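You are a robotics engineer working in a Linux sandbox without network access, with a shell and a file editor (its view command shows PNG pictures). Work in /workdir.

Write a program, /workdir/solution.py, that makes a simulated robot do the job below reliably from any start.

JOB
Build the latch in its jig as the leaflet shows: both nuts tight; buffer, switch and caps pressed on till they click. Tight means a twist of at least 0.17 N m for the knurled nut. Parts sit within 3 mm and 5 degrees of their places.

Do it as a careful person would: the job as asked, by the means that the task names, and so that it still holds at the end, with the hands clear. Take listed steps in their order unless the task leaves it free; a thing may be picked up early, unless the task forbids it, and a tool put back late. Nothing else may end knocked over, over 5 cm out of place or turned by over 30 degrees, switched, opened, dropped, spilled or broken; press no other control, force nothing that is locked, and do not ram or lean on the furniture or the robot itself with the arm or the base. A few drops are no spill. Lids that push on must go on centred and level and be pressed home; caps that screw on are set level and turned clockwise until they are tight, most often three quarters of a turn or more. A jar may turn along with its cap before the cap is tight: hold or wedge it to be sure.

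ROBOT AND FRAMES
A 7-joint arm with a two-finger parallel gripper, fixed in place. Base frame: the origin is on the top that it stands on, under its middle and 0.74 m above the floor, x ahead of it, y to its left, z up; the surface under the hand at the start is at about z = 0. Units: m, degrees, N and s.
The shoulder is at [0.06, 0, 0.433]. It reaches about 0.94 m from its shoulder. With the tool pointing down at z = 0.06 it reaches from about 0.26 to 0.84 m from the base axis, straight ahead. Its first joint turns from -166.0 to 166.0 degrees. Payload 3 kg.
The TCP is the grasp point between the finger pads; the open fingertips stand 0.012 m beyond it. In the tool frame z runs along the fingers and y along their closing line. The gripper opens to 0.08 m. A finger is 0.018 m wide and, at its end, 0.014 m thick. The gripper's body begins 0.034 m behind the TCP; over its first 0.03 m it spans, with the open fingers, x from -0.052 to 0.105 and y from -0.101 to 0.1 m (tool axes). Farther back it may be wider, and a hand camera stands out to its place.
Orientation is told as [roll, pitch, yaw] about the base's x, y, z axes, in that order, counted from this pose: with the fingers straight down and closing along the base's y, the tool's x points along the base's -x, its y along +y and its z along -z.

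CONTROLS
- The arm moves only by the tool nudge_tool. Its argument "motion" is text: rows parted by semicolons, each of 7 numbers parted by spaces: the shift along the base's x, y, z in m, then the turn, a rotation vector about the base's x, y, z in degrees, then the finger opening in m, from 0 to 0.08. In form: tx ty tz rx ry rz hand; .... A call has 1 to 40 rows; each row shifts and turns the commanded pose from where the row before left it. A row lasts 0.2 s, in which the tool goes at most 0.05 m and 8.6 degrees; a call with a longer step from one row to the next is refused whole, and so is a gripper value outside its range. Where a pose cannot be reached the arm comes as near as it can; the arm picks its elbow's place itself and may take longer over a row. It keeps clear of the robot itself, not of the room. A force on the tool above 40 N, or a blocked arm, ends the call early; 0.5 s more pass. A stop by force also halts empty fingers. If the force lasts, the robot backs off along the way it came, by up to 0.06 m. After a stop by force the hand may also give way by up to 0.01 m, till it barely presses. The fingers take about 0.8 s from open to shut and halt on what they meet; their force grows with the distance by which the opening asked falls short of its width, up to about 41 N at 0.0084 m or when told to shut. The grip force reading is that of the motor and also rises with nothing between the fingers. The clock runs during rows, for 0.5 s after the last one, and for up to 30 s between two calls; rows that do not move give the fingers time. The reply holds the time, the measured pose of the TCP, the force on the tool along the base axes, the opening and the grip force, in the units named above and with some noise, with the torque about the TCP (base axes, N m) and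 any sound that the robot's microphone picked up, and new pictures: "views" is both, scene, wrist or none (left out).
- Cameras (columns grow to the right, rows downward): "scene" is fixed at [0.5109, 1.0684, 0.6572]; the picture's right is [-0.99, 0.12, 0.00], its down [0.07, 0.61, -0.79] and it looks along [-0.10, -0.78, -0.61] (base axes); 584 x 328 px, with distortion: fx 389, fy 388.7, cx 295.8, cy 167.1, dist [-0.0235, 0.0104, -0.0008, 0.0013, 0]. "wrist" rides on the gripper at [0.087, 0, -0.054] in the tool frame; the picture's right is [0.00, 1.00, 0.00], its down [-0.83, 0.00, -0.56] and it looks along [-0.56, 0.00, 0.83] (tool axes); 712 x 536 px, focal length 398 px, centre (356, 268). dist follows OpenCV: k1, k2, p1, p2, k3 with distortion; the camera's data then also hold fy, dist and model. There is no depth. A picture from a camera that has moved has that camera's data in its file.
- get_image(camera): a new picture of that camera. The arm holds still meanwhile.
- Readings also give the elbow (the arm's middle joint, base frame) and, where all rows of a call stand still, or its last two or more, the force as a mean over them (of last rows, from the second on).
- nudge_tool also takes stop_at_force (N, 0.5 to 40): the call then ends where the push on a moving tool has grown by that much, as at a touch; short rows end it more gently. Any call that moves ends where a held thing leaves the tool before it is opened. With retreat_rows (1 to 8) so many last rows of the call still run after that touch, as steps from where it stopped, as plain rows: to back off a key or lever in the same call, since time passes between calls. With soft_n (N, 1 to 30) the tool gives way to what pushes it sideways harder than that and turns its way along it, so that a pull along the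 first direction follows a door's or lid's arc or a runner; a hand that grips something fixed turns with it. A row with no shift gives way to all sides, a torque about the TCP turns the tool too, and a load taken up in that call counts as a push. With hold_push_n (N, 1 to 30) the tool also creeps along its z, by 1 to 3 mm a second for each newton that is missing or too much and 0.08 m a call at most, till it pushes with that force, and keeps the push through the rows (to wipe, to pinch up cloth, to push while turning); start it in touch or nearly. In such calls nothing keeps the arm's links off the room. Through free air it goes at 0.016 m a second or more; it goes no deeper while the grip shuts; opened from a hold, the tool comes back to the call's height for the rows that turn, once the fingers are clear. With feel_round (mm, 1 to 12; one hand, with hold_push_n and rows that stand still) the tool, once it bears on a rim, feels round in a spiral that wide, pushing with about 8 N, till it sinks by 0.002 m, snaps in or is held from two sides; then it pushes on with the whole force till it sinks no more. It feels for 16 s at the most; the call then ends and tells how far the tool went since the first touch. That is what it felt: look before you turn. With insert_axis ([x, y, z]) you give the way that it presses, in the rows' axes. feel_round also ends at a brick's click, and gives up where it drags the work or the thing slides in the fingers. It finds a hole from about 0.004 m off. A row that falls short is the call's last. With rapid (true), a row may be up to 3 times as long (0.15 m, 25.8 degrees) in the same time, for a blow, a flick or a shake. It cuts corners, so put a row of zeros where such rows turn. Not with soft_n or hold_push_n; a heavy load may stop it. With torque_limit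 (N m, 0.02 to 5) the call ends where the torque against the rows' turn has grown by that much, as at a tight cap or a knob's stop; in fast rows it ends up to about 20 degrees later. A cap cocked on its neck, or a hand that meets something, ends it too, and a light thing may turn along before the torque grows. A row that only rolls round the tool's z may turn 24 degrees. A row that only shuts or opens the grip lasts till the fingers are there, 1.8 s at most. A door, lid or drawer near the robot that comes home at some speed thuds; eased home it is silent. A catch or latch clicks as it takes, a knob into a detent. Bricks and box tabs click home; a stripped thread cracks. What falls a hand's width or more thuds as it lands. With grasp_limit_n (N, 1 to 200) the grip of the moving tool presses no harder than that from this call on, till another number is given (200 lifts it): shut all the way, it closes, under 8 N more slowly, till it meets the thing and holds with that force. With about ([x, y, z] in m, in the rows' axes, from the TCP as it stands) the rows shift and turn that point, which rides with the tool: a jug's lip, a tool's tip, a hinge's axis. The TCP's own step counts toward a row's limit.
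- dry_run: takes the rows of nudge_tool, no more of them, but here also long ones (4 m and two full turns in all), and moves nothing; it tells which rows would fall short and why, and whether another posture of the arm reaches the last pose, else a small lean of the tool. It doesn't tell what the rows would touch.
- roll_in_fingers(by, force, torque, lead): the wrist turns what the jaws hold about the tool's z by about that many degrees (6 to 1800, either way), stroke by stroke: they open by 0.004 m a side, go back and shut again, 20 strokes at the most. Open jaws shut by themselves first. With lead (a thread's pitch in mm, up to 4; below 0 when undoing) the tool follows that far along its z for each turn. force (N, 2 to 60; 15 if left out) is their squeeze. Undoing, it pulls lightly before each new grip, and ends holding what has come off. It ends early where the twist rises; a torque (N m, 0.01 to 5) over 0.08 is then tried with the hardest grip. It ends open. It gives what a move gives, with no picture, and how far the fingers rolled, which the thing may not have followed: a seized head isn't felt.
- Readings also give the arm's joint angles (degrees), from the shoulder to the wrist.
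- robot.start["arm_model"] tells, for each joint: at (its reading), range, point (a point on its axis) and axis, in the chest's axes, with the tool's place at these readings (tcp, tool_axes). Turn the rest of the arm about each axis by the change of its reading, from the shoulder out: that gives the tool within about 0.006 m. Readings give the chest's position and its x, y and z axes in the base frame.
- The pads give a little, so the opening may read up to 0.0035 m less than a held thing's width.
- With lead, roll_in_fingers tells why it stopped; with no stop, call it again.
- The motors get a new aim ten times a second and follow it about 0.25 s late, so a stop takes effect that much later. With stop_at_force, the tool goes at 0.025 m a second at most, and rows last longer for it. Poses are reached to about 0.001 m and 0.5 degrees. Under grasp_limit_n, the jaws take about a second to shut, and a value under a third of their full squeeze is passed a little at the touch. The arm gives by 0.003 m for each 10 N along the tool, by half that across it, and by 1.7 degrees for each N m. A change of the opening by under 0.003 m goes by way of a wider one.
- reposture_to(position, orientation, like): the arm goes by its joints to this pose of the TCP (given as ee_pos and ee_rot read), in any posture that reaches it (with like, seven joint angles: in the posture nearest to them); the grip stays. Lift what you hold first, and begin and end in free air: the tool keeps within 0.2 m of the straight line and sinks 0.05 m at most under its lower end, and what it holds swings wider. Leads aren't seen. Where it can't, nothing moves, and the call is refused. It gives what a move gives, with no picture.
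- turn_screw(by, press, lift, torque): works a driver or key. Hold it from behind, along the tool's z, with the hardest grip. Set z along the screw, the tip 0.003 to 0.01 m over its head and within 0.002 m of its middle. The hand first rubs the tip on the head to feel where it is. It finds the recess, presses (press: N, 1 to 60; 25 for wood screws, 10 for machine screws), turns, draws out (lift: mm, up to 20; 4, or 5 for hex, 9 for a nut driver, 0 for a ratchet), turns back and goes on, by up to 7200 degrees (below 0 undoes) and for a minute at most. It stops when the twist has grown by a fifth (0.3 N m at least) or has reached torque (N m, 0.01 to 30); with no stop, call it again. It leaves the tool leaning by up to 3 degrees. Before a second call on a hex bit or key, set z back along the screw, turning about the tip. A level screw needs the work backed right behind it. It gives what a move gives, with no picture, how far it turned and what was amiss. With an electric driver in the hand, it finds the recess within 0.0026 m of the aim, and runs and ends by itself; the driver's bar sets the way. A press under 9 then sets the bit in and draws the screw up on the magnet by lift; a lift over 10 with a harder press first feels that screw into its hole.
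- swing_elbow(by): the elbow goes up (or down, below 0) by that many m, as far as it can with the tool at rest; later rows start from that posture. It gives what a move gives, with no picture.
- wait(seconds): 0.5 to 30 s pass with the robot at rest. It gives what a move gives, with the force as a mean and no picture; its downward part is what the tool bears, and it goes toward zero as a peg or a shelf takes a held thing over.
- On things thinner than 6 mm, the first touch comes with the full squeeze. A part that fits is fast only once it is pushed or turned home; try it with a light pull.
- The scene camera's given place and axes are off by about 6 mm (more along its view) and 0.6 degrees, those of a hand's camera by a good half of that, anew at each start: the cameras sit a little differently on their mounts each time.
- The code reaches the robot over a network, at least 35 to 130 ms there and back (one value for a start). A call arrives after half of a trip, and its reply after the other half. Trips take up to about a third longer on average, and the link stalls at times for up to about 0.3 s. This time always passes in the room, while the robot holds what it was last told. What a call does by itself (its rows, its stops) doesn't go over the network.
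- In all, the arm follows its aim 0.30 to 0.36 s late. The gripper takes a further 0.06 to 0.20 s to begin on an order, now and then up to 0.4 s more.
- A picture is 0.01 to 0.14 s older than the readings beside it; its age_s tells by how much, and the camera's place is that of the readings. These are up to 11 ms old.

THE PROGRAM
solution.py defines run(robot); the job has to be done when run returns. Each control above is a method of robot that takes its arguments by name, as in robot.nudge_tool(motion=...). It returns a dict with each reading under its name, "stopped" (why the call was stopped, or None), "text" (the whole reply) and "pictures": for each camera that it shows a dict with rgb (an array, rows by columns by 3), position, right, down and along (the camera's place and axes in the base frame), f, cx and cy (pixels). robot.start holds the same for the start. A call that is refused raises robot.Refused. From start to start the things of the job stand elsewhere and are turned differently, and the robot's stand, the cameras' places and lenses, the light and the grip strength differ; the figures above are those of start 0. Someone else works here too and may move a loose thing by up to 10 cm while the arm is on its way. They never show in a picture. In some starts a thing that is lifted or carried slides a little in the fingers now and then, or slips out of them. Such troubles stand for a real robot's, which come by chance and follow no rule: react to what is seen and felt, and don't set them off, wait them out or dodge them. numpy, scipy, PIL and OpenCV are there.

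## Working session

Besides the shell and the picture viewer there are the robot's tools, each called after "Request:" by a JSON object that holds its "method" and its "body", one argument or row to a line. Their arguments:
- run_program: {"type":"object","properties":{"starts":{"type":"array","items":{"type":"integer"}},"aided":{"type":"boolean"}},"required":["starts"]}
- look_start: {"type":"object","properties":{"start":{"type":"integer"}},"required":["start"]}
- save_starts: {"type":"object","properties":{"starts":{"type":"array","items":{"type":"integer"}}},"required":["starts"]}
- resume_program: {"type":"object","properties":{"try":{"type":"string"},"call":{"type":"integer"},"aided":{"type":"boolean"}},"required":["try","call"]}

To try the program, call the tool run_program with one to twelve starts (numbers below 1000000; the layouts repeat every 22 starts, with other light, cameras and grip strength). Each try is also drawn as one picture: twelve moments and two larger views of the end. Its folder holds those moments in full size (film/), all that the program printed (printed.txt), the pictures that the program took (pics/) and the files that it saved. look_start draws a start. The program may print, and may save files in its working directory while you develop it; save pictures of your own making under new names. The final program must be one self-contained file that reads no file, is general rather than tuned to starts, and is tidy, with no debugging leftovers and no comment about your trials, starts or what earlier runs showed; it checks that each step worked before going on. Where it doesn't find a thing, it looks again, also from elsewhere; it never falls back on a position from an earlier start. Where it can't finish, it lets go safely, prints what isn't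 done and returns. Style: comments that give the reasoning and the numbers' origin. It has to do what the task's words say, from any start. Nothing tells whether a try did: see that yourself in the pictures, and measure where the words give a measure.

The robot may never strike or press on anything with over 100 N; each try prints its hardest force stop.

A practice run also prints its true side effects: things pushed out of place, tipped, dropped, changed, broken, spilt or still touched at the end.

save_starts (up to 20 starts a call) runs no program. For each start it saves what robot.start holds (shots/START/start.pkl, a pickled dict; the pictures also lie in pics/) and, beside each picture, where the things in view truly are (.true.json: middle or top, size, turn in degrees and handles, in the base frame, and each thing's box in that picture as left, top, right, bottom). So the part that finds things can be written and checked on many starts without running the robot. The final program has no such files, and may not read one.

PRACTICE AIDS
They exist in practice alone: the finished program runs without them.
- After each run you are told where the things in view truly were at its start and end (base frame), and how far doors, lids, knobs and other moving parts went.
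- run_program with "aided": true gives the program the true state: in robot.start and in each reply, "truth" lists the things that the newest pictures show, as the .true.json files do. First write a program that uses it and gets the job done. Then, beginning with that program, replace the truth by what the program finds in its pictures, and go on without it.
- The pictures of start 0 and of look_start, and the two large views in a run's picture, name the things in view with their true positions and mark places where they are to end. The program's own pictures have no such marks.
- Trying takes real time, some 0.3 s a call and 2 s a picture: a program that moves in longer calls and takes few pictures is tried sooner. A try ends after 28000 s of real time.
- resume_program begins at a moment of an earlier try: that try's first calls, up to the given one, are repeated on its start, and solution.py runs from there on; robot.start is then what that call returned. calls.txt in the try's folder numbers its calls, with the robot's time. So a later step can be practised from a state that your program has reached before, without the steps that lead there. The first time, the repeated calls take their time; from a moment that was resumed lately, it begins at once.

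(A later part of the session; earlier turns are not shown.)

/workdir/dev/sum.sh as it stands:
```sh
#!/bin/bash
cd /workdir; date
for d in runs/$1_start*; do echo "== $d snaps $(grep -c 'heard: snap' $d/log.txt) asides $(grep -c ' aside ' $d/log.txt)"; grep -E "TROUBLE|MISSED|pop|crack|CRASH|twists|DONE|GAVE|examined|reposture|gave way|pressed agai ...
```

```bash
cd /workdir; dev/sum.sh 048; sed -n '/approach forked/,$p' runs/048_start1015/log.txt | head -30 | cut -c1-200
```

```text
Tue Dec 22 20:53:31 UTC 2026
== runs/048_start1015 snaps 2 asides 0
[2] reposture [50.1, -51.8, 70.1, 158.0, 57.0, 61.7, 73.6] [ 354.06  114.73  300.9  -114.63    0.      0.  ]
[3] refused reposture_to it found no way there; nothing moved
[3] reposture [50.1, -51.8, 70.1, 158.0, 57.0, 61.7, 73.6] [ 354.06  114.73  300.9  -114.63    0.      0.  ]
[4] reposture [20.6, -53.6, -5.6, 74.5, -12.2, -21.2, 24.3] [ 232.63 -154.46 1280.2    57.79  153.73   93.19]
[135] MISSED forked claw [ 0.62 -0.46 -1.11] 39.9
[142] examined forked claw [147. 238.   4.] 3 None
[149] examined forked claw [133. 166.   4.] 3 (array([132.73, 166.27,   4.4 ]), 0, 0.63, True)
[149] TROUBLE the forked claw cannot be reached [155.2 250.7 133.4] 80.10000000000001 
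[151] TROUBLE the forked claw cannot be reached [155.2 250.7 133.4] 80.10000000000001 
[153] TROUBLE the forked claw cannot be reached [155.2 250.7 133.4] 80.10000000000001 
[155] TROUBLE the forked claw cannot be reached [155.2 250.7 133.4] 80.10000000000001 
[157] TROUBLE the forked claw cannot be reached [155.2 250.7 133.4] 80.10000000000001 
[159] TROUBLE the forked claw cannot be reached [155.2 250.7 133.4] 80.10000000000001 
[161] TROUBLE the forked claw cannot be reached [155.2 250.7 133.4] 80.10000000000001 
[163] TROUBLE the forked claw cannot be reached [155.2 250.7 133.4] 80.10000000000001 
[163] GAVE UP the forked claw cannot be reached
== runs/048_start63 snaps 4 asides 3
[164] TROUBLE the pawl did not go on [532.2 153.4  53.9] 3.9 
[382]    twists 0.31 37.2
[483]    twists 0.297 37.1
[537] DONE 1028.0
== runs/048_start69 snaps 4 asides 3
[2] reposture [9.6, -49.3, 99.2, 113.0, 53.5, 68.5, 87.2] [ 588.22  120.87  326.5  -120.87    0.      0.  ]
[3] reposture [29.3, -28.7, 0.4, 59.0, 0.1, -30.3, 0.2] [  44.77 -153.32 1329.6     3.32 -179.6   -10.42]
[122] MISSED forked claw [-0.34  0.08 -0.61] 40.0
[129] examined forked claw [147. 239.   4.] 3 None
[135] examined forked claw [141. 140.   4.] 2 None
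[143] examined forked claw [282. 419.   8.] 3 None
[150] examined forked claw [385. 349.   8.] 3 (array([392.31, 337.16,  25.2 ]), 82, 0.53, False)
[159] examined forked claw [-97. 378.   8.] 3 None
[167] examined forked claw [278. 544.   8.] 3 (array([224.09, 502.87,  17.45]), 119, 0.56, False)
[173] examined forked claw [ 85. -11.   8.] 0 None
[184] examined forked claw [401. 498.   8.] 3 (array([411.82, 556.52,  33.22]), 87, 0.55, False)
[191] examined forked claw [108.   9.   8.] 0 None
[208] examined forked claw [180. 550.  20.] 3 None
[214] examined forked claw [180. 450.  20.] 3 None
[214] TROUBLE the forked claw cannot be reached [182.9 450.3 135.9] 80.0 
[362]    gave way [-7.7 -0.8] [-4.8, -1.4, 7.6]
[363]    gave way [-4.8 -1.4] [-1.5, -0.9, 6.1]
[496]    twists 0.25 25.8
[627]    twists 0.27 26.1
[678] DONE 1516.7
== runs/048_start71 snaps 4 asides 5
[274] reposture [-44.1, -18.0, 29.4, 148.4, 11.5, 48.1, -183.3] [418.91 -14.97 351.7  174.57  -0.19   0.12]
[403]    twists 0.21 21.1
[550]    twists 0.233 21.3
[617] DONE 1090.1
== runs/048_start72 snaps 4 asides 4
[39] examined back plate [694. 250.  19.] 3 (array([693.63, 250.23,  18.6 ]), 0, 0.64, True)
[47] examined back plate [694. 250.  19.] 3 (array([693.53, 250.43,  18.6 ]), 0, 0.65, True)
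[374]    twists 0.28 36.7
[384] examined knurled nut [ 166. -224.    7.] 3 (array([ 165.86, -224.39,    7.45]), 0, 0.75, True)
[408] TROUBLE a part slipped out of the fingers [431.9  48.6  94.9] 0.1 
[418] examined knurled nut [432.  48.  94.] 3 (array([407.68, -54.49,  10.14]), 43, 0.65, False)
[435] reposture [-36.8, -23.0, 48.6, 148.1, 22.7, 49.8, -173.4] [418.73  11.52 348.6  156.28   0.09  -0.04]
[444] examined knurled nut [400. -82.   8.] 3 (array([399.12, -82.5 ,   7.45]), 0, 0.71, True)
[553]    twists 0.287 36.8
[612] DONE 1237.5
== runs/048_start73 snaps 4 asides 5
[64] examined back plate [713. 459.  19.] 3 (array([712.63, 459.56,  18.6 ]), 0, 0.64, True)
[175]    gave way [ 3.5 -4.4] [-0.8, -2.6, 7.6]
[176]    gave way [-0.8 -2.6] [0.1, 1.5, 7.0]
[205] TROUBLE a part slipped out of the fingers [ 425.7 -158.3  203.9] 0.2 
[213] examined coil spring [ 426. -158.  203.] 3 (array([ 421.98, -156.6 ,    4.35]), 0, 0.81, True)
[227]    gave way [-0.3  7.6] [-1.3, 3.7, 9.6]
[228]    gave way [-1.3  3.7] [0.1, 0.6, 9.6]
[448]    twists 0.28 26.0
[576]    twists 0.277 25.7
[647] DONE 1313.2
== runs/048_start74 snaps 4 asides 2
[238]    gave way [-5.9  3.8] [-6.1, 1.9, 2.1]
[239]    gave way [-6.1  1.9] [-1.1, -0.3, 0.9]
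[347]    twists 0.273 35.8
[459]    twists 0.3 36.1
[550] DONE 1025.8
== runs/048_start75 snaps 4 asides 3
[51] reposture [2.3, -16.1, 15.5, 148.3, 5.8, 47.5, -169.8] [420.11  17.67 351.5  165.43   0.03   0.1 ]
[140] TROUBLE a part slipped out of the fingers [409.  240.3  56.7] 0.0 
[148] examined pawl [409. 236.  57.] 3 (array([368.15, 143.34,  13.5 ]), 0, 0.73, True)
[369]    twists 0.283 23.9
[475]    twists 0.28 24.6
[543] DONE 1011.3
[130] approach forked claw False False [259.95  70.69  19.31   8.3   -6.64  45.52] 31.9 39.9 [61.1, 36.7, 10.8, 134.8, -13.5, 56.0, 6.0]
[130]   seen forked claw [ 0.62  0.01 -0.  ] [-0.   -0.   -0.23] 0.92
[132] approach forked claw True False [260.18  70.56  19.31   8.2   -6.56  45.53] 31.9 39.9 [62.2, 41.0, 8.1, 137.9, -15.3, 48.5, 6.7]
[132]   seen forked claw [-0.21 -0.08 -0.  ] [ 0. -0. -0.] 0.91
[135] MISSED forked claw [ 0.62 -0.46 -1.11] 39.9
[142]   stray forked claw (array([174.55, 515.64,  29.4 ]), 0, 0.0)
[142]   stray forked claw (array([133.1 , 166.9 ,   5.19]), 1, 0.31)
[142]   stray forked claw (array([133.1 , 166.9 ,   5.19]), 1, 0.31)
[142]   stray forked claw (array([166.23, 374.35,  49.99]), 131, 0.37)
[142]   stray forked claw (array([166.23, 374.35,  49.99]), 131, 0.37)
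[142] examined forked claw [147. 238.   4.] 3 None
[149]   stray forked claw (array([174.55, 515.64,  29.4 ]), 0, 0.0)
[149]   stray forked claw (array([132.67, 166.19,   4.22]), 1, 0.63)
[149] examined forked claw [133. 166.   4.] 3 (array([132.73, 166.27,   4.4 ]), 0, 0.63, True)
[149] TROUBLE the forked claw cannot be reached [155.2 250.7 133.4] 80.10000000000001 
[149] checkpoint trouble
[151] TROUBLE the forked claw cannot be reached [155.2 250.7 133.4] 80.10000000000001 
[151] checkpoint trouble
[153] TROUBLE the forked claw cannot be reached [155.2 250.7 133.4] 80.10000000000001 
[153] checkpoint trouble
[155] TROUBLE the forked claw cannot be reached [155.2 250.7 133.4] 80.10000000000001 
[155] checkpoint trouble
[157] TROUBLE the forked claw cannot be reached [155.2 250.7 133.4] 80.10000000000001 
[157] checkpoint trouble
[159] TROUBLE the forked claw cannot be reached [155.2 250.7 133.4] 80.10000000000001 
[159] checkpoint trouble
[161] TROUBLE the forked claw cannot be reached [155.2 250.7 133.4] 80.10000000000001 
[161] checkpoint trouble
[163] TROUBLE the forked claw cannot be reached [155.2 250.7 133.4] 80.10000000000001 
[163] checkpoint trouble
```

```bash
cd /workdir && ls && wc -l src/*.py && ls runs | tail -20 && cat dev/sum.sh
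```

```text
__pycache__
build.sh
clean.sh
dev
pics
runs
shots
solution.py
src
start0
    92 src/a_geom.py
   149 src/b_shape.py
   125 src/c_kit.py
    37 src/d_hand.py
   239 src/e_view.py
   155 src/f_find.py
   169 src/f_stray.py
   200 src/g_arm.py
   146 src/h_room.py
   204 src/i_look.py
   388 src/j_handle.py
   277 src/k_build.py
    17 src/l_run.py
  2198 total
039_start69
040_start1015
040_start69
042_start1015
043_start69
044_start1015
044_start1125
044_start1169
044_start69
045_start69
046_start69
047_start1015
048_start1015
048_start63
048_start69
048_start71
048_start72
048_start73
048_start74
048_start75
#!/bin/bash
cd /workdir; date
for d in runs/$1_start*; do echo "== $d snaps $(grep -c 'heard: snap' $d/log.txt) asides $(grep -c ' aside ' $d/log.txt)"; grep -E "TROUBLE|MISSED|pop|crack|CRASH|twists|DONE|GAVE|examined|reposture|gave way|pressed again|hooked|stopped: .*(40 N|blocked)" $d/log.txt | sed -E 's/(twists [0-9.]+ [0-9.]+).*/\1/' | cut -c1-170; done
```

```bash
cd /workdir && cat src/c_kit.py src/j_handle.py
```

```text
# ---------------------------------------------------------------------------------------------
# The kit. Sizes are measured from calibrated close views of the parts and by touch, to about 0.2 mm.
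# The jig's frame is the leaflet's "from above" picture: x to the right, y away from the label,
# origin on the bench under the jig's middle. A part's own frame is parallel to it when assembled.
# ---------------------------------------------------------------------------------------------

DECK = 20.0                                    # top of the jig
SHEET = 3.0                                    # thickness of both plates and of the lever
DOWELS = [(-45, 19), (57, 15)]                 # locate the back plate on the jig
STRIKER = (-4, -12)
STUDS = [(-61, 9), (60, -13)]
PIVOTS = [(-28, 2), (30, 6)]
BUFFER_PIN = (-4, 17)
SWITCH_PINS = [(-62, -17), (-50, -17)]
PAWL_PIN = (-13, -16)                          # from the pawl's pivot
LEVER_ANGLE = 50.9                             # the line from the pawl's pin through its pivot
LABEL = (-45, -50.15, 45, -37.15)


def pin(x, y, r, z0, z1, chamfer):
    return Turned(x, y, (r, z0), (r, z1 - chamfer), (r - chamfer, z1), (0, z1))


def tube(r, bore, height):
    """Its edges are rounded, so its outlines lie a little inside the true ends."""
    return Turned(0, 0, (r, 0.2), (r, height - 0.3), (bore, height - 0.3), (bore, 0.2))


def along_lever(points):
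    return [tuple(p[:2]) for p in apply(pose(yaw=LEVER_ANGLE), [(x, y, 0) for x, y in points])]


PLATE = (arc(66.8, -22.8, 6, -90, 0, 4) + arc(66.8, 22.8, 6, 0, 90, 4) + arc(-66.8, 22.8, 6, 90, 180, 4)
         + arc(-66.8, -22.8, 6, 180, 270, 4) + [(-15.8, -28.8), (-10.8, -20.8)] + arc(*STRIKER, 6.8, 180, 0, 9)
         + [(2.8, -20.8), (7.8, -28.8)])
CLAW = [(-13.5, -0.2), (-11.6, -9.1), (-2.9, -18.6), (6.3, -25.8), (16.2, -28.8), (35.9, -28.6), (37.7, -25.9),
        (37.9, -20.2), (22.1, -20.2), (18.9, -18.1), (17.5, -13.8), (18.7, -9.9), (21.7, -7.7), (33.0, -7.2),
        (34.6, -5.2), (32.0, 0.8), (17.9, 5.8), (8.8, 11.9), (0.0, 13.8), (-8.8, 9.7)]
PAWL = arc(0, 0, 11.75, 0, 160, 10) + [(-18.1, -13.3), (-26.7, -13.3), (-26.9, -16.6), (-21.9, -21.8),
                                       (-11.2, -21.7), (8.9, -8.1), (15.9, -9.7), (17.7, -4.0)]
LEVER = along_lever(arc(-20.6, 0, 6.2, 98, 262, 9) + arc(0, 0, 9.2, 262, 273, 2)
                    + arc(40.1, 0, 6.9, 273, 447, 9) + arc(0, 0, 9.2, 87, 98, 2))

# The jig's edges are rounded, so only its outlines count, and those lie 0.3 mm inside the block.
JIG = Shape(Prism(0.3, DECK - 0.3, rectangle(-104.5, -51.55, 104.5, 51.55)), pin(*STRIKER, 4.95, DECK, 37, 1.7),
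            *[pin(*p, 3.95, DECK, 29, 1.7) for p in DOWELS],
            marks=[Prism(DECK + 0.35, DECK + 0.4, rectangle(*LABEL))], step=1.5, creases=False)
BOLTS = Shape(*[Turned(x, y, (7.5, DECK), (7.5, DECK + 1.5), (5.8, DECK + 1.5), (5.8, DECK + 7), (0, DECK + 7))
                for x in (-92, 92) for y in (-39, 39)], step=1.5)

# The leaflet is an A3 card (420 mm wide) that leans back on a prop; its frame lies in the middle
# of its lower edge, with y towards the prop.
LEAFLET_WIDTH, LEAFLET_HEIGHT, LEAFLET_LEAN, LEAFLET_DEPTH = 420.0, 268.0, 25.0, 195.0


class Grip:
    """Where the pads take a part, in its own frame."""

    def __init__(self, x, y, angle, width, tip, early=0.0, aside=0.0):
        self.place = np.array([x, y, 0.0])
        self.angle = angle       # of the closing line; None on something round
        self.width = width
        self.tip = tip           # height of the fingertips over the part's foot
        self.early = early       # how far above its seat it may be let go if the fingers lack room
        self.aside = aside       # how far from the pads' middle it is held


class Kind:
    def __init__(self, name, count, colour, period, shape, grips, spare_grips=(), dark=None, reversible=False):
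        self.name, self.count, self.colour, self.shape = name, count, colour, shape
        self.dark = dark                       # tells the two plates apart, which share an outline
        self.period = period                   # degrees after which it looks the same; 0 if round
        self.reversible = reversible           # whether it is the same upside down
        self.grips = list(grips)               # leave room for the fingers in the latch
        self.spare_grips = list(spare_grips)   # only for moving it to a better spot on the bench; the surest first


BACK = Kind("back plate", 1, "grey", 360, Shape(
    Prism(0, SHEET, PLATE, *[hole(*p, 4.75) for p in DOWELS]), Prism(SHEET, 20.8, rectangle(-35.7, 26.3, 45.6, 28.8)),
    *[pin(*p, 2.9, SHEET, 37.2, 1.0) for p in STUDS],
    pin(*PIVOTS[0], 2.95, SHEET, 34.3, 1.2), pin(*PIVOTS[1], 2.95, SHEET, 37.2, 1.2),
    *[pin(*p, 2.4, SHEET, 10.8, 0.6) for p in SWITCH_PINS + [BUFFER_PIN]], step=1.3),
    [Grip(12, 27.55, 90, SHEET, 5)],
    [Grip(*p, None, 6, 15) for p in PIVOTS], dark=True)
SWITCH = Kind("sensor switch", 1, "blue", 180, Shape(
    Prism(0.1, 15.9, rectangle(-11.8, -6.3, 11.8, 6.3)),
    *[Prism(15.9, 18.7, rectangle(x - 2, -0.4, x + 2, 0.4)) for x in (-7, 0, 7)], step=0.7),
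    [Grip(0, 0, 0, 24, 3)], [Grip(0, 0, 90, 12.6, 3)])
# At the buffer's place a finger only just fits between the plate's wall and the left pivot, off centre.
BUFFER = Kind("rubber buffer", 1, "red", 0,
              Shape(Turned(0, 0, (6.95, 0.3), (6.95, 12.6), (5.45, 15.1), (0, 15.1)), step=0.7),
              [Grip(0, 0, None, 14, 6.5, aside=side) for side in (1.6, -1.6)])
BUSH = Kind("flanged bush", 2, "brass", 0, Shape(
    Turned(0, 0, (10, 0), (10, 2), (6.5, 2), (6.5, 18.5), (5.55, 19.5), (3.3, 19.5), (3.3, 0)), step=0.7),
    [Grip(0, 0, None, 13, 8, early=8)])
# Only the claw's long diagonal leaves room for the fingers, and one of them then stands over a dowel:
# the claw is let go just above its seat, by when it is well on its bush and round the striker.
# Its spare grips are between sides that face each other, as the domed pads squeeze a taper out.
FORK = Kind("forked claw", 1, "grey", 360, Shape(Prism(0, 8.8, CLAW, hole(0, 0, 7.05))),
            [Grip(13.7, -9.2, 141, 58.8, 2, early=6)],
            [Grip(*place, 2) for place in ((17.2, -11.7, 72, 33.6), (7.6, -6.5, 54, 31.9), (10.6, -2.7, 174, 48.4),
                                           (10.2, -4.1, 18, 44.6), (8.1, -7.5, 100, 44.8))])
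CATCH = Kind("pawl", 1, "brass", 360, Shape(Prism(0, 8.8, PAWL, hole(0, 0, 7.05)), pin(*PAWL_PIN, 2.45, 8.8, 27, 1.1)),
             [Grip(*PAWL_PIN, None, 5, 14)],
             [Grip(-4.4, -10.6, 36, 43.5, 2), Grip(4.2, 0.1, 108, 25.9, 2), Grip(-8.2, -7.3, 132, 23.1, 2)])
SPRING = Kind("coil spring", 2, "brass", 0, Shape(tube(9.45, 7.1, 8.8), step=0.7),
              [Grip(0, 0, None, 19, 2, early=5)], reversible=True)
SLEEVE = Kind("spacer sleeve", 2, "grey", 0, Shape(tube(7, 3.3, 19.8), step=0.7),
              [Grip(0, 0, None, 14, 9)], reversible=True)
COVER = Kind("cover plate", 1, "grey", 360, Shape(
    Prism(0, SHEET, PLATE, *[hole(*p, 3.95) for p in STUDS + PIVOTS], hole(*np.add(PIVOTS[1], PAWL_PIN), 5.85)),
    Prism(SHEET, 20, rectangle(-22, 26.5, 17.8, 28.8)), step=1.3),
    [Grip(-2, 27.65, 90, SHEET, 5)], [Grip(-2, 27.65, 0, 40, 5)], dark=False)
# A nut is held by its upper half, so that the turning fingers pass over the left pivot.
NUT = Kind("knurled nut", 2, "grey", 0, Shape(
    Turned(0, 0, (8, 0), (8, 5), (12, 5), (12, 14.9), (3.5, 14.9), (3.5, 0)), step=0.8),
    [Grip(0, 0, None, 24, 9)])
RELEASE = Kind("release lever", 1, "red", 360, Shape(
    Prism(0, SHEET, LEVER, hole(0, 0, 3.85), hole(*PAWL_PIN, 3.4)),
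    Prism(SHEET, 20.5, along_lever(rectangle(29.6, -1.3, 44.4, 1.3)))),
    [Grip(*along_lever([(37, 0)])[0], LEVER_ANGLE + 90, SHEET, 5)],
    [Grip(*along_lever([(37, 0)])[0], LEVER_ANGLE, 15, 5)])
CAP = Kind("push cap", 2, "orange", 0,
           Shape(Turned(0, 0, (7.95, 0.3), (7.95, 11.5), (5.9, 14.5), (0, 14.5)), step=0.7), [Grip(0, 0, None, 16, 4)])
KINDS = [BACK, SWITCH, BUFFER, BUSH, FORK, CATCH, SPRING, SLEEVE, COVER, NUT, RELEASE, CAP]
# ---------------------------------------------------------------------------------------------
# Picking up and putting down
# ---------------------------------------------------------------------------------------------

TOUCH = 4.0         # newtons: well above the force reading's noise of about 0.5 N
# Tilts about the closing line. Beyond them the camera, or the box opposite it, would touch the bench.
TILTS = (0, -12, 12, -22, 22, -28, 30, 38, 46, 52, 58)
TOPPLED = 35.0      # a part that leans more than this cannot be taken from its own "above"


class Grasp:
    """A way to take a part: the grip, the tool's pose and the angle by which the closing line is askew."""

    def __init__(self, grip, tool, skew=0.0):
        self.grip, self.tool, self.skew = grip, tool, skew
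        self.opening = WIDEST
        self.direct = False         # whether the part can go into the latch held like this

    def cramp(self, cloud):
        """Chooses the opening. Returns a cost that grows as the hand's room shrinks, infinite if there is none."""
        passed = [self.tool @ pose(z=-12), shifted(self.tool, z=LIFT / 2), shifted(self.tool, z=LIFT)]
        for play in (8, 4):
            self.opening = self.grip.width + play + 0.4 * abs(self.skew)
            room = clearance(self.tool, self.opening, cloud)
            if (room > 0 and all(clearance(tool, self.opening, cloud) > 0 for tool in passed)
                    and (self.skew or clearance(self.tool, self.grip.width + 3, cloud) > 0)):
                return -1.5 * min(room, 2) - play / 2
        return math.inf


def tool_on(grip, angle, tilt=0.0):
    """The tool's pose, in a part's frame, with its closing line at this angle and tilted about it."""
    c, s = math.cos(math.radians(tilt)), abs(math.sin(math.radians(tilt)))
    # At a steep tilt only the pads' lower corner is left to take the part, so that goes to the grip's place.
    return (pose(*grip.place[:2], grip.tip + FINGERTIP * c + 9 * s, angle - 90)
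            @ pose(grip.aside + max(FINGERTIP * s - 9 * c, 0)) @ screw(turn=(0, tilt, 0)) @ DOWN)


def grasps_from_above(thing, grip, straight=False):
    """(cost, grasp) for a part that is about upright."""
    # The pads turn a thin wall into line as they close, or else hold it by its ends.
    skews = (0,) if straight or grip.width > 20 else (0, -12, 12, -24, 24)
    angles = ([(a, 0) for a in range(0, 360, 10)] if grip.angle is None else
              [(grip.angle + flip + skew, skew) for flip in (0, 180) for skew in skews])
    for (angle, skew), tilt in itertools.product(angles, (0,) if straight else TILTS):
        # Taking it a little higher up may get the camera over the robot's stand.
        for higher in (0, 2.5) if tilt > 45 else (0,):
            yield abs(tilt) / 10 + abs(skew) / 5 + higher, Grasp(grip, thing.at @ pose(z=higher) @ tool_on(grip, angle, tilt), skew)


def grasps_from_aside(thing, grip):
    """(cost, grasp) for a toppled part. With the closing line about level, tilting the hand about it
    one way to pick and the other way to put down turns the part by up to 74 degrees."""
    kind, level = thing.kind, math.degrees(math.atan2(-thing.at[2, 0], thing.at[2, 1]))
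    for angle in level + np.arange(0, 360, 15) if grip.angle is None else (grip.angle, grip.angle + 180):
        across = thing.at[:3, :3] @ heading(angle)
        slope = math.degrees(math.asin(np.clip(across[2], -1, 1)))
        for tilt, share in itertools.product(TILTS if abs(slope) < 32 else (), (0.5, 0.7)):
            waist = apply(thing.at, grip.place + (0, 0, share * kind.shape.high[2]))
            tool = (pose(*waist, math.degrees(math.atan2(across[1], across[0])) - 90)
                    @ screw(turn=(slope, 0, 0)) @ screw(turn=(0, tilt, 0)) @ DOWN)
            # The nearer the waist comes to the pads' corner, the more room the hand has, and the worse it holds.
            for x, z in itertools.product((0, -4, 4), (3, 6, 9)):
                grasp = Grasp(grip, tool @ pose(-x, 0, -z))
                if apply(grasp.tool, [(-9, 0, FINGERTIP), (9, 0, FINGERTIP)])[:, 2].min() > 1:
                    lean = lean_of(set_down(kind, inv(grasp.tool) @ thing.at, grip.width))
                    lean = min(lean, 180 - lean) if kind.reversible else lean
                    yield lean / 4 + abs(slope) / 6 + abs(x) / 4 + z / 3, grasp


def grasps_anyhow(thing):
    """(cost, grasp) for pinching a part between any two spots that face each other, merely to get it
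    out of a tight place."""
    shape, points = thing.kind.shape, apply(thing.at, thing.kind.shape.points)
    for yaw, tilt in itertools.product(range(0, 360, 10), TILTS):
        frame = pose(*thing.middle, yaw) @ screw(turn=(0, tilt, 0)) @ DOWN
        local = apply(inv(frame), points)
        for x, depth in itertools.product(np.linspace(-0.7, 0.7, 7) * shape.size, (4, 6.5, 9, 12, 15)):
            tip = local[:, 2].min() + depth
            inset = np.minimum(9 - np.abs(local[:, 0] - x), tip - local[:, 2])        # from the pads' edges
            if not (inset > 2).any():
                continue
            padded, core = local[inset > 0], local[inset > 2]
            width = np.ptp(padded[:, 1])
            a, b = (core[side * core[:, 1] > (side * core[:, 1]).max() - 0.3].mean(0) for side in (1, -1))
            # A part that gets wider towards the pads' edges, or is pinched askew, would be squeezed out.
            askew, middle = np.linalg.norm((a - b)[::2]) / max(width, 1), (a + b) / 2
            if 2 < width < WIDEST - 10 and a[1] - b[1] > width - 1.2 and askew < 0.4:
                place = apply(inv(thing.at) @ frame, middle)
                grasp = Grasp(Grip(*place[:2], None, width, place[2]), frame @ pose(x, middle[1], tip - FINGERTIP))
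                yield abs(tilt) / 10 + 8 * askew + np.linalg.norm(middle[::2]) / 4 + abs(x) / 4 + 12 / depth, grasp


def set_down(kind, in_hand, opening):
    """The pose, on the bench at the origin, in which the hand can leave a part most nearly upright."""
    tool, turns = inv(in_hand), np.arange(-180, 180, 2)[:, None]
    closing, fingers = tool[:3, 1], tool[:3, 2]
    # Directions in the part that could point up: about its own axis, or with the closing line level.
    ups = np.vstack([Rotation.from_rotvec(turns * axis, degrees=True).apply(up)
                     for axis, up in ((unit(closing * (1, 1, 0)), (0, 0, 1)), (closing, -fingers))])
    corners = apply(tool, corners_of(hand_boxes(opening)).reshape(-1, 3)) @ ups.T
    feet = (kind.shape.hull @ ups.T).min(0)
    # The pads' corners come first. If they reach below the part, it is let fall that last bit.
    gaps = np.maximum(np.maximum(feet + 0.5 - corners[:16].min(0), feet + 4 - corners[16:].min(0)), 0)
    leans = np.degrees(np.arccos(np.clip(np.abs(ups[:, 2]) if kind.reversible else ups[:, 2], -1, 1)))
    # Left leaning by 45 to 110 degrees, it ends up on its side in any case.
< truncated lines 232-271 >
...ch the hand has room, the best first."""
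        options = [(cost + effort(self.arm.tool, grasp.tool)
                    + 10 * sum(np.abs((grasp.tool - miss) * (20, 20, 20, 1)).max() < 5 for miss in self.misses), grasp)
                   for cost, grasp in options if within_reach(grasp.tool)]
        options.sort(key=lambda option: option[0])
        # Room for the fingers takes long to work out, so it is done a batch at a time.
        for i in range(0, len(options), 80):
            batch = [(cost + grasp.cramp(cloud), grasp) for cost, grasp in options[i:i + 80]]
            yield from (grasp for cost, grasp in sorted(batch, key=lambda option: option[0]) if cost < math.inf)

    def direct_grasps(self, thing, goal, cloud):
        """(cost, grasp) for the grasps from straight above with which a part can go into the latch."""
        for grip in thing.kind.grips:
            onward = None
            for cost, grasp in grasps_from_above(thing, grip, straight=True):
                if within_reach(grasp.tool):
                    if thing.kind.period or onward is None:
                        onward = self.deliveries(thing.kind, inv(grasp.tool) @ thing.at, grip, goal, cloud, grasp.tool)
                    if onward:
                        grasp.direct = True
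                        yield cost + onward[0][0], grasp

    def grasps(self, thing, goal, only_direct=False):
        """Ways to pick a thing up, the best first. After the direct ones come those that serve to
        move it to a better spot or to stand it up, and last those that merely get it out."""
        kind, cloud, lean = thing.kind, self.room.cloud(close_to=thing), lean_of(thing.at)
        nearby = cloud[np.linalg.norm(cloud[:, :3] - thing.middle, axis=1) < 330]
        if lean < 8:
            yield from self.ranked(self.direct_grasps(thing, goal, cloud), nearby)
        if not only_direct:
            yield from self.ranked(((cost + rank, grasp) for rank, grip in enumerate(kind.grips + kind.spare_grips)
                                    for cost, grasp in (grasps_from_above if lean < TOPPLED else grasps_from_aside)(thing, grip)), nearby)
            yield from self.ranked(grasps_anyhow(thing), nearby)

    def examine(self, kind, place, others, goal):
        """Looks round a place for a part that is none of the `others`, and that may have fallen over."""
        room = self.room
        self.straighten()
        views = self.look_round(np.r_[place[:2], 10 + DECK * room.over_jig(place)])
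        for view in views:
            room.hide_surroundings(view)
        thing = find_stray(views, kind, place, room.latch(), others, goal) if views else None
        for view in views:
            self.note(view)
        log('examined', kind.name, place.round(), len(views), thing and (thing.middle, round(lean_of(thing.at)), round(thing.score, 2), thing.stands))
        return thing

    def places_to_search(self, kind, near, others):
        """Where it was lost, where something like it has been seen, all over the bench, and on the latch."""
        room = self.room
        if near is not None:
            yield near
        yield from [thing.middle for thing in room.loose
                    if thing.kind is kind and not any(thing.overlaps(other) for other in others)]
        for view in self.sweep(near=near):
            yield from odd_patches(self.note(view), kind, others)
        yield from apply(room.jig, [(-50, 0, DECK), (50, 0, DECK)])

    def search(self, kind, near, goal):
        """Adds a missing part to the loose things, if it can be found. One view cannot tell a fallen
        part from a standing one, so each likely place is looked at from several sides."""
        others, tried, found = [thing for thing in self.room.loose if thing.certain], [], []
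        for place in self.places_to_search(kind, near, others):
            if len(tried) < 12 and all(np.linalg.norm((place - other)[:2]) > 30 for other in tried):
                tried.append(place)
                thing = self.examine(kind, place, others, goal)
                if thing and (thing.score > LIKE or thing.sits_at(goal)):
                    self.room.add(thing, others)
                    return thing
                found += [thing] * bool(thing)
        thing = max(found, key=lambda thing: thing.score, default=None)
        if thing:
            self.room.add(thing, others)
        return thing

    def locate(self, kind, goal):
        """A loose thing of this kind. One that has fallen, or gone from its place, is searched for first."""
        room, near, self.doubt = self.room, self.doubt, None
        wanted = 1 if near is None else kind.count - sum(thing.kind is kind for thing in room.fitted)
        found = self.search(kind, near, goal) if len(self.known(kind)) < wanted else None
        things = [found] if found else self.known(kind) or [thing for thing in room.loose if thing.kind is kind]
        if not things:
            raise Hopeless(f"no {kind.name} was found")
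        return max(things, key=lambda thing: thing.score)

    def see_again(self, thing):
        """Measures a thing's place anew, unless the robot's stand hides it. If it is no longer there,
        forgets it and returns False."""
        room, kind, view = self.room, thing.kind, self.look()
        if behind_boxes(apply(thing.at, kind.shape.skin), view.eye, STAND[None]).mean() > 0.4:
            return True
        if thing.stands:
            self.note(view)
            again = [other for other in room.loose if other.kind is kind and other.overlaps(thing)]
            room.loose = [other for other in room.loose if other not in again]
            fresh = settle(view, kind, again[0].at, least_in_sight=0.2) if again else Thing(kind, thing.at, 0.0)
            # Of the turns in which it looks the same, the one nearest to the former is kept.
            turn = yaw_of(inv(thing.at) @ fresh.at)
            at, score = fresh.at @ pose(yaw=(wrap(turn, kind.period) if kind.period else 0) - turn), fresh.score
        else:
            room.loose.remove(thing)
            fit = Fit([view], kind.shape, thing.at, (1.5, 1.5, 0.2, 1, 1, 4), reaches=(5, 3, 2, 2), screens=room.latch())
            at, score = fit.at, fit.support + 0.1
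        log('  seen', kind.name, apply(at, kind.shape.middle) - thing.middle, turn_between(thing.at, at), round(score, 2))
        if score > 0.55:
            thing.at, thing.score, thing.detail = at, score, 2.0
            room.loose.append(thing)
        return score > 0.55

    def approach(self, thing, goal):
        """Brings the open fingers just before a thing, by way of a look from farther off. Returns
        the grasp, or None if the thing is no longer where it was."""
        for close in (False, True):
            for grasp in itertools.islice(self.grasps(thing, goal), 25):
                tips = apply(grasp.tool, [(x, 0, FINGERTIP) for x in (-9, 9)])[:, 2].min()
                back = max((thing.corners[:, 2].max() + 8 - tips) / -grasp.tool[2, 2], 12)
                stop = grasp.tool @ pose(z=-back if close else -65)
                if self.travel(stop, grasp.opening, then=line(stop, grasp.tool)):
                    break
            else:
                raise Trouble(f"the {thing.kind.name} cannot be reached")
            log('approach', thing.kind.name, close, grasp.direct, stance_of(grasp.tool), grasp.grip.width, grasp.opening, self.arm.reply['joint angles'])
            before = Thing(thing.kind, thing.at)
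            if not self.see_again(thing):
                return None
        grasp.tool = thing.at @ inv(before.at) @ grasp.tool
        return grasp if thing.matches(before) else None

    def check_grip(self, screens=()):
        """Measures how the part sits in the fingers now. Returns the view, or None if the part is not
        made out. A shift along the line of sight hardly shows, so a plain slide down the pads is the
        preferred explanation."""
        held, shape = self.held, self.held.kind.shape
        if self.arm.width < 0.5 * self.grasp.grip.width:
            raise Trouble(f"the {held.kind.name} slipped out of the fingers")
        view = self.look()
        step = min(1.0, math.degrees(0.5 / shape.radius))
        turns = np.arange(-round(15 / step), round(15 / step) + 1) * step
        slips = np.array(list(itertools.product(np.arange(-1.5, 1.6, 0.5), np.arange(-4, 10, 0.25), turns)))
        moves = np.tile(np.eye(4), (len(slips), 1, 1))
        moves[:, :3, :3] = Rotation.from_euler("y", slips[:, 2:], degrees=True).as_matrix()
        moves[:, ::2, 3] = slips[:, :2]
        poses = view.tool @ moves @ held.at
        best = np.argmax(view.edge_scores(shape, view.tool @ held.at, poses, screens) - np.abs(slips) @ (0.04, 0.002, 0.005))
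        fit = Fit([view], shape, poses[best], (0.015 * shape.radius, 0.5, 1, 0.7, 0.7, 2 if held.kind.period else 0),
                  frame=view.tool, reaches=(2.5, 2, 1.5), screens=screens)
        log('  grip', round(self.arm.width, 1), slips[best], 'moved', (inv(view.tool) @ fit.at @ inv(held.at))[:3, 3], turn_between(held.at, inv(view.tool) @ fit.at), round(fit.support, 2))
        if fit.support < 0.4:
            return None
        held.at = inv(view.tool) @ fit.at
        return view

    def pick(self, thing, grasp):
        """Grips a thing and lifts it, unless the fingers meet something on their way or shut on nothing."""
        arm, room, grip, start = self.arm, self.room, grasp.grip, self.arm.aim
        room.loose.remove(thing)
        if not arm.lower(grasp.tool, 3, TOUCH, back=-grasp.tool[:3, 2]):
            arm.set_fingers(0, look=True)
            if arm.width > 0.6 * grip.width:
                # While it still rests where it was, one picture tells just how the pads have taken it.
                view, place = self.look(), apply(thing.at, grip.place + (0, 0, grip.tip))
                centred = place - view.tool[:3, 1] * apply(inv(view.tool), place)[1] * (1, 1, 0)
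                starts = [pose(*centred, share * grasp.skew) @ pose(*-place) @ thing.at for share in (1, 0.5, 0)]
                slack = (2, 2, 0, 0, 0, 4 if thing.kind.period else 0) if thing.stands else (2, 2, 0.5, 2, 2, 6)
                fit = max((Fit([view], thing.kind.shape, at, slack, reaches=reaches, screens=room.latch())
                           for at in starts for reaches in ((3, 2, 2), (8, 6, 4, 3, 2, 2))), key=lambda fit: fit.support)
                self.held, self.grasp = Thing(thing.kind, inv(view.tool) @ (fit.at if fit.support > 0.4 else starts[0])), grasp
                log('shut', round(arm.width, 1), grip.width, arm.reply['grasp_force'], arm.reply['force'], 'middle', self.held.middle, 'moved', apply(fit.at, grip.place) - apply(thing.at, grip.place), turn_between(thing.at, fit.at), round(fit.support, 2))
                stopped = arm.rise(room.lift_for(thing))
                if stopped:
                    raise Trouble(f"the {thing.kind.name} was not lifted: {stopped}")
                return
            arm.set_fingers(grasp.opening)
        log('MISSED', thing.kind.name, (arm.tool - grasp.tool)[:3, 3], arm.width)
        self.misses.append(grasp.tool)
        arm.follow(line(arm.aim, start, 10))

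    def fetch(self, thing, goal):
        """Picks a thing up. Returns whether it can go to its goal the way it is held; if not, it has
        been put down in a better place, or else was not where it seemed to be."""
        self.straighten()
        grasp = self.approach(thing, goal)
        if grasp:
            self.pick(thing, grasp)
        if not self.held:
            self.doubt = thing.middle
            return False
        # The back plate seldom finds room on the full bench, but the empty jig has room for any grasp.
        if grasp.direct or thing.kind is BACK and self.deliveries(BACK, self.held.at, grasp.grip, goal, self.room.cloud(), grasp.tool):
            return True
        self.set_aside(goal)
        return False

    def free_places(self, kind, rest):
        """Poses like `rest` on the bench with room all round the part, the handiest first."""
        room, arm = self.room, self.arm
        cloud = room.cloud()
        taken = cKDTree(cloud[cloud[:, 2] < 150, :2])
        spots = apply(room.jig, patch((-350, -250, 0), (700, 0, 0), (0, 330, 0), 20))
        reach = np.linalg.norm(spots[:, :2] - SHOULDER[:2], axis=1)
        spots, reach = (values[(reach > 320) & (reach < 700)] for values in (spots, reach))
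        cost = np.linalg.norm(spots - arm.tool[:3, 3], axis=1) + 2 * np.abs(reach - 480)
        outline = apply(rest, kind.shape.skin[::math.ceil(len(kind.shape.skin) / 150)])
        now, options = yaw_of(arm.tool @ inv(rest @ inv(self.held.at))), []
        for turn in range(-180, 180, 30):
            gaps = taken.query(spots[:, None, :2] + apply(pose(yaw=now + turn), outline)[:, :2])[0].min(1)
            options += [(cost[i] - 8 * min(gaps[i], 50) + abs(turn) / 2, pose(*spots[i], now + turn) @ rest)
                        for i in np.flatnonzero((gaps > 12) & ~room.over_jig(spots))]
        return [at for _, at in sorted(options, key=lambda option: option[0])]

    def set_aside(self, goal=None):
        """Stands the held part on a free spot of the bench, as upright as the hand can; given its goal,
        so that it can be taken there from straight above."""
        arm, held, cloud, opening = self.arm, self.held, self.room.cloud(), self.grasp.opening
        rest = set_down(held.kind, held.at, opening)
        upright = lean_of(rest) < 1
        places = self.free_places(held.kind, rest)
        for choosy, at in itertools.chain(zip(itertools.repeat(upright and goal is not None), places[:300:3]),
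                                          zip(itertools.repeat(False), places[::3])):
            thing, tool = Thing(held.kind, at, detail=2.0), at @ inv(held.at)
            if (within_reach(tool) and clearance(tool, opening, cloud) > -1
                    and (not choosy or next(self.grasps(thing, goal, only_direct=True), None))
                    and self.travel(shifted(tool, z=LIFT), then=[tool])):
                break
        else:
            raise Trouble(f"there is no room to put the {held.kind.name} down")
        sure = self.check_grip() and upright
        tool = (at if sure else tool @ held.at) @ inv(held.at)
        tool = shifted(tool, z=-apply(tool, held.corners)[:, 2].min())
        if not arm.lower(shifted(tool, z=4), 3, TOUCH):
            arm.lower(shifted(tool, z=-8), 1, TOUCH)
        log('aside', held.kind.name, 'lean', round(lean_of(rest)), stance_of(tool), (arm.tool - tool)[:3, 3], arm.reply['force'])
        self.let_go(opening, thing.corners[:, 2].max() + 15)
        if sure:
            self.room.loose.append(thing)
        else:
            self.doubt = thing.middle

    def let_go(self, opening, rise, look=False):
        self.held = None
        self.arm.set_fingers(opening)
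        self.arm.rise(4, 2)
        self.arm.rise(rise, look=look)
```

```bash
cd /workdir && sed -n 100,150p src/j_handle.py; cat src/d_hand.py; cat dev/util.py
```

```text
                     for axis, up in ((unit(closing * (1, 1, 0)), (0, 0, 1)), (closing, -fingers))])
    corners = apply(tool, corners_of(hand_boxes(opening)).reshape(-1, 3)) @ ups.T
    feet = (kind.shape.hull @ ups.T).min(0)
    # The pads' corners come first. If they reach below the part, it is let fall that last bit.
    gaps = np.maximum(np.maximum(feet + 0.5 - corners[:16].min(0), feet + 4 - corners[16:].min(0)), 0)
    leans = np.degrees(np.arccos(np.clip(np.abs(ups[:, 2]) if kind.reversible else ups[:, 2], -1, 1)))
    # Left leaning by 45 to 110 degrees, it ends up on its side in any case.
    costs = np.where(leans < 45, leans, np.maximum(leans - 50, 60)) + 3 * ups @ fingers + 200 * (gaps > 0) + 10 * gaps
    i = np.argmin(costs + 1000 * ((ups @ fingers > -0.5) | (np.abs(ups @ closing) > 0.2)))
    at = shifted(turn_onto(ups[i], (0, 0, 1)), z=gaps[i] - feet[i])
    return shifted(at, *-apply(at, kind.shape.middle)[:2])


def effort(a, b):
    """A measure of how far the hand has to turn between two poses, with a dislike of the wrist's stops."""
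    a, b = stance_of(a), stance_of(b)
    return abs(a[3] - b[3]) / 60 + max(0.0, abs(b[3] - 45) - 120) / 15


class Handler(Scout):
    def __init__(self, robot):
        super().__init__(robot)
        self.grasp = None       # how the held part was taken
        self.doubt = None       # where a part fell, or was not found as expected
        self.misses = []        # tool poses at which the fingers met something or shut on nothing

    def deliveries(self, kind, in_hand, grip, goal, cloud, start):
        """(cost, tool pose with the part seated, height at which to let go) for each way to hold a
        part at its goal, the best first."""
        options = []
        square = 0 if kind.period else yaw_of(DOWN @ in_hand)       # counts a round part's turns from the latch's axes
        for turn in np.arange(0, 360, kind.period or 5):
            tool = goal @ pose(yaw=turn + square) @ inv(in_hand)
            if within_reach(tool) and within_reach(shifted(tool, z=60)):
                for early in np.unique(np.linspace(0, grip.early, 5)):
                    room = clearance(shifted(tool, z=early), grip.width + 3, cloud)
                    if room > -0.5:
                        # A finger that swings against a neighbour turns it or levers it off its catch.
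                        spare = clearance(shifted(tool, z=early), grip.width + SWING, cloud)
                        ease = 3 * min(room, 1.5) + 0.5 * min(room, 3) + 2 * min(spare, 1.5)
                        options.append((effort(start, tool) - ease + 0.4 * early, tool, early))
                        if min(room, spare) > 1.5:
                            break
        return sorted(options, key=lambda option: option[0])

    def ranked(self, options, cloud):
        """Those of the (cost, grasp) for which the hand has room, the best first."""
        options = [(cost + effort(self.arm.tool, grasp.tool)
                    + 10 * sum(np.abs((grasp.tool - miss) * (20, 20, 20, 1)).max() < 5 for miss in self.misses), grasp)
                   for cost, grasp in options if within_reach(grasp.tool)]
        options.sort(key=lambda option: option[0])
# ---------------------------------------------------------------------------------------------
# The hand, as boxes in the tool frame (z along the fingers). The fingers and the first 30 mm of
# the body follow the data sheet; the rest is measured from scene pictures.
# ---------------------------------------------------------------------------------------------

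FINGERTIP = 12.0          # how far the fingertips stand beyond the TCP
WIDEST = 80.0
SWING = 12.0              # coming off a part, the fingers open about this much wider for a moment, whatever is asked
DOWN = np.diag([-1.0, 1.0, -1.0, 1.0])      # the tool at roll, pitch and yaw 0
BODY = np.array([((-22, -101, -60), (22, 101, -34)), ((-28, -101, -113), (28, 101, -60)),
                 ((-52, -18, -83), (-28, 18, -44)),                                         # electronics box
                 ((74, -15, -86), (110, 15, -47)), ((28, -12, -104), (84, 12, -68)),        # camera and its arm
                 ((-48, -48, -260), (48, 48, -113)), ((-25, -94, -155), (25, 0, -113))])    # flange and guiding grip
# A finger is a tip block and a bar that slants outward from it: (inner y, outer y, upper z, lower z).
FINGER = [(0, 14.3, -6, FINGERTIP), (8, 18, -11, -6), (11, 21.5, -17, -11), (14, 26, -24, -17), (18, 30, -34, -24)]


def finger_boxes(opening):
    w = opening / 2
    return np.array([((-9, min(side * (w + a), side * (w + b)), top), (9, max(side * (w + a), side * (w + b)), bottom))
                     for a, b, top, bottom in FINGER for side in (1, -1)])


def hand_boxes(opening):
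    return np.vstack([finger_boxes(opening), BODY])


def corners_of(boxes):
    return boxes[..., list(itertools.product((0, 1), repeat=3)), (0, 1, 2)]


def behind_boxes(points, eye, boxes):
    """Which points any of these boxes (same frame) hides from the eye."""
    way = eye - points
    way[np.abs(way) < 1e-6] = 1e-6
    t = (boxes[:, :, None] - points) / way
    return (np.maximum(t.min(1).max(2), 0) < np.minimum(t.max(1).min(2), 1)).any(0)
exec(open('/workdir/dev/load.py').read())
def overlay(view,items,img=None,z=1,screens=(),col=(255,0,255)):
    img=view.rgb.copy() if img is None else img
    if z!=1 and img.shape[0]==view.rgb.shape[0]: img=cv2.resize(img,None,fx=z,fy=z,interpolation=cv2.INTER_CUBIC)
    for shape,at in items:
        k,o=view.edges_of(shape,at,screens)
        if len(k):
          for p in (view.project(apply(at,shape.points[k]))+0.5)*z-0.5: cv2.circle(img,(int(round(p[0])),int(round(p[1]))),0,col,-1)
    return img
def mkview(v):
    rgb=cv2.imdecode(v[0],1);return View(dict(rgb=rgb,f=398.1,cx=356.,cy=268.),v[1].copy(),v[2],v[3])
def survey(path):
    d=pickle.load(open(path+'/survey.pkl','rb'));d['views']=[mkview(v) for v in d['views']];return d
def save(name,ims,cols=2):
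    ims=list(ims);h=max(i.shape[0] for i in ims);w=max(i.shape[1] for i in ims)
    ims=[cv2.copyMakeBorder(i,0,h-i.shape[0],0,w-i.shape[1],cv2.BORDER_CONSTANT) for i in ims]
    while len(ims)%cols: ims.append(ims[0]*0)
    cv2.imwrite(name,np.vstack([np.hstack(ims[r:r+cols]) for r in range(0,len(ims),cols)])[...,::-1])
def records(path):
    out=[]
    with open(path+'/rec.pkl','rb') as f:
        while True:
            try: n,kw,r=pickle.load(f)
            except EOFError: return out
            if isinstance(r,dict) and r.get('pictures'):
                for p in r['pictures'].values(): p['rgb']=cv2.imdecode(p['rgb'],1)
            out.append((n,kw,r))
def states(run):
    S=[]
    with open(f'runs/{run}/states.pkl','rb') as f:
        while True:
            try: S.append(pickle.load(f))
            except EOFError: return S
def viewat(R,i,st):
    r=R[i][2];p=r['pictures']['wrist'];g=camera_pose(p);return View(p,g@st['me'],g@inv(st['gm']),next(x[2]['grip_width'] for x in R[i::-1] if isinstance(x[2],dict) and 'grip_width' in x[2])*1000)
def records(path):
    out=[]
    if not path.startswith('runs'): path='runs/'+path
    with open(path+'/rec.pkl','rb') as f:
        while True:
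            try: n,kw,r=pickle.load(f)
            except EOFError: return out
            if isinstance(r,dict) and r.get('pictures'):
                for p in r['pictures'].values(): p['file']=path+'/'+p['rgb'] if isinstance(p['rgb'],str) else None
            out.append((n,kw,r))
def viewat(R,i,st):
    r=R[i][2];p=dict(r['pictures']['wrist']);p['rgb']=cv2.imread(p['file'])[...,::-1] if p['file'] else cv2.imdecode(p['rgb'],1)
    g=camera_pose(p);v=View(p,g@st['me'],g@inv(st['gm']),next(x[2]['grip_width'] for x in R[i::-1] if isinstance(x[2],dict) and 'grip_width' in x[2])*1000)
    v.sort_colours(st['bench']);return v
def things(L): return [Thing(KINDS[t[0]],*t[1:]) for t in L]
def room_of(st):
    r=Room();r.jig=st['jig'];r.place_leaflet(st['leaflet']);r.loose=things(st['loose']);r.fitted=things(st['fitted']);return r
class FakeArm:
    def __init__(s,st): s.tool=s.aim=st['aim'];s.given_mount=st['gm']
def builder_of(st):
    b=Builder.__new__(Builder);b.misses=[];b.room=room_of(st);b.arm=FakeArm(st);b.held=st['held'] and things([st['held']])[0];return b
```

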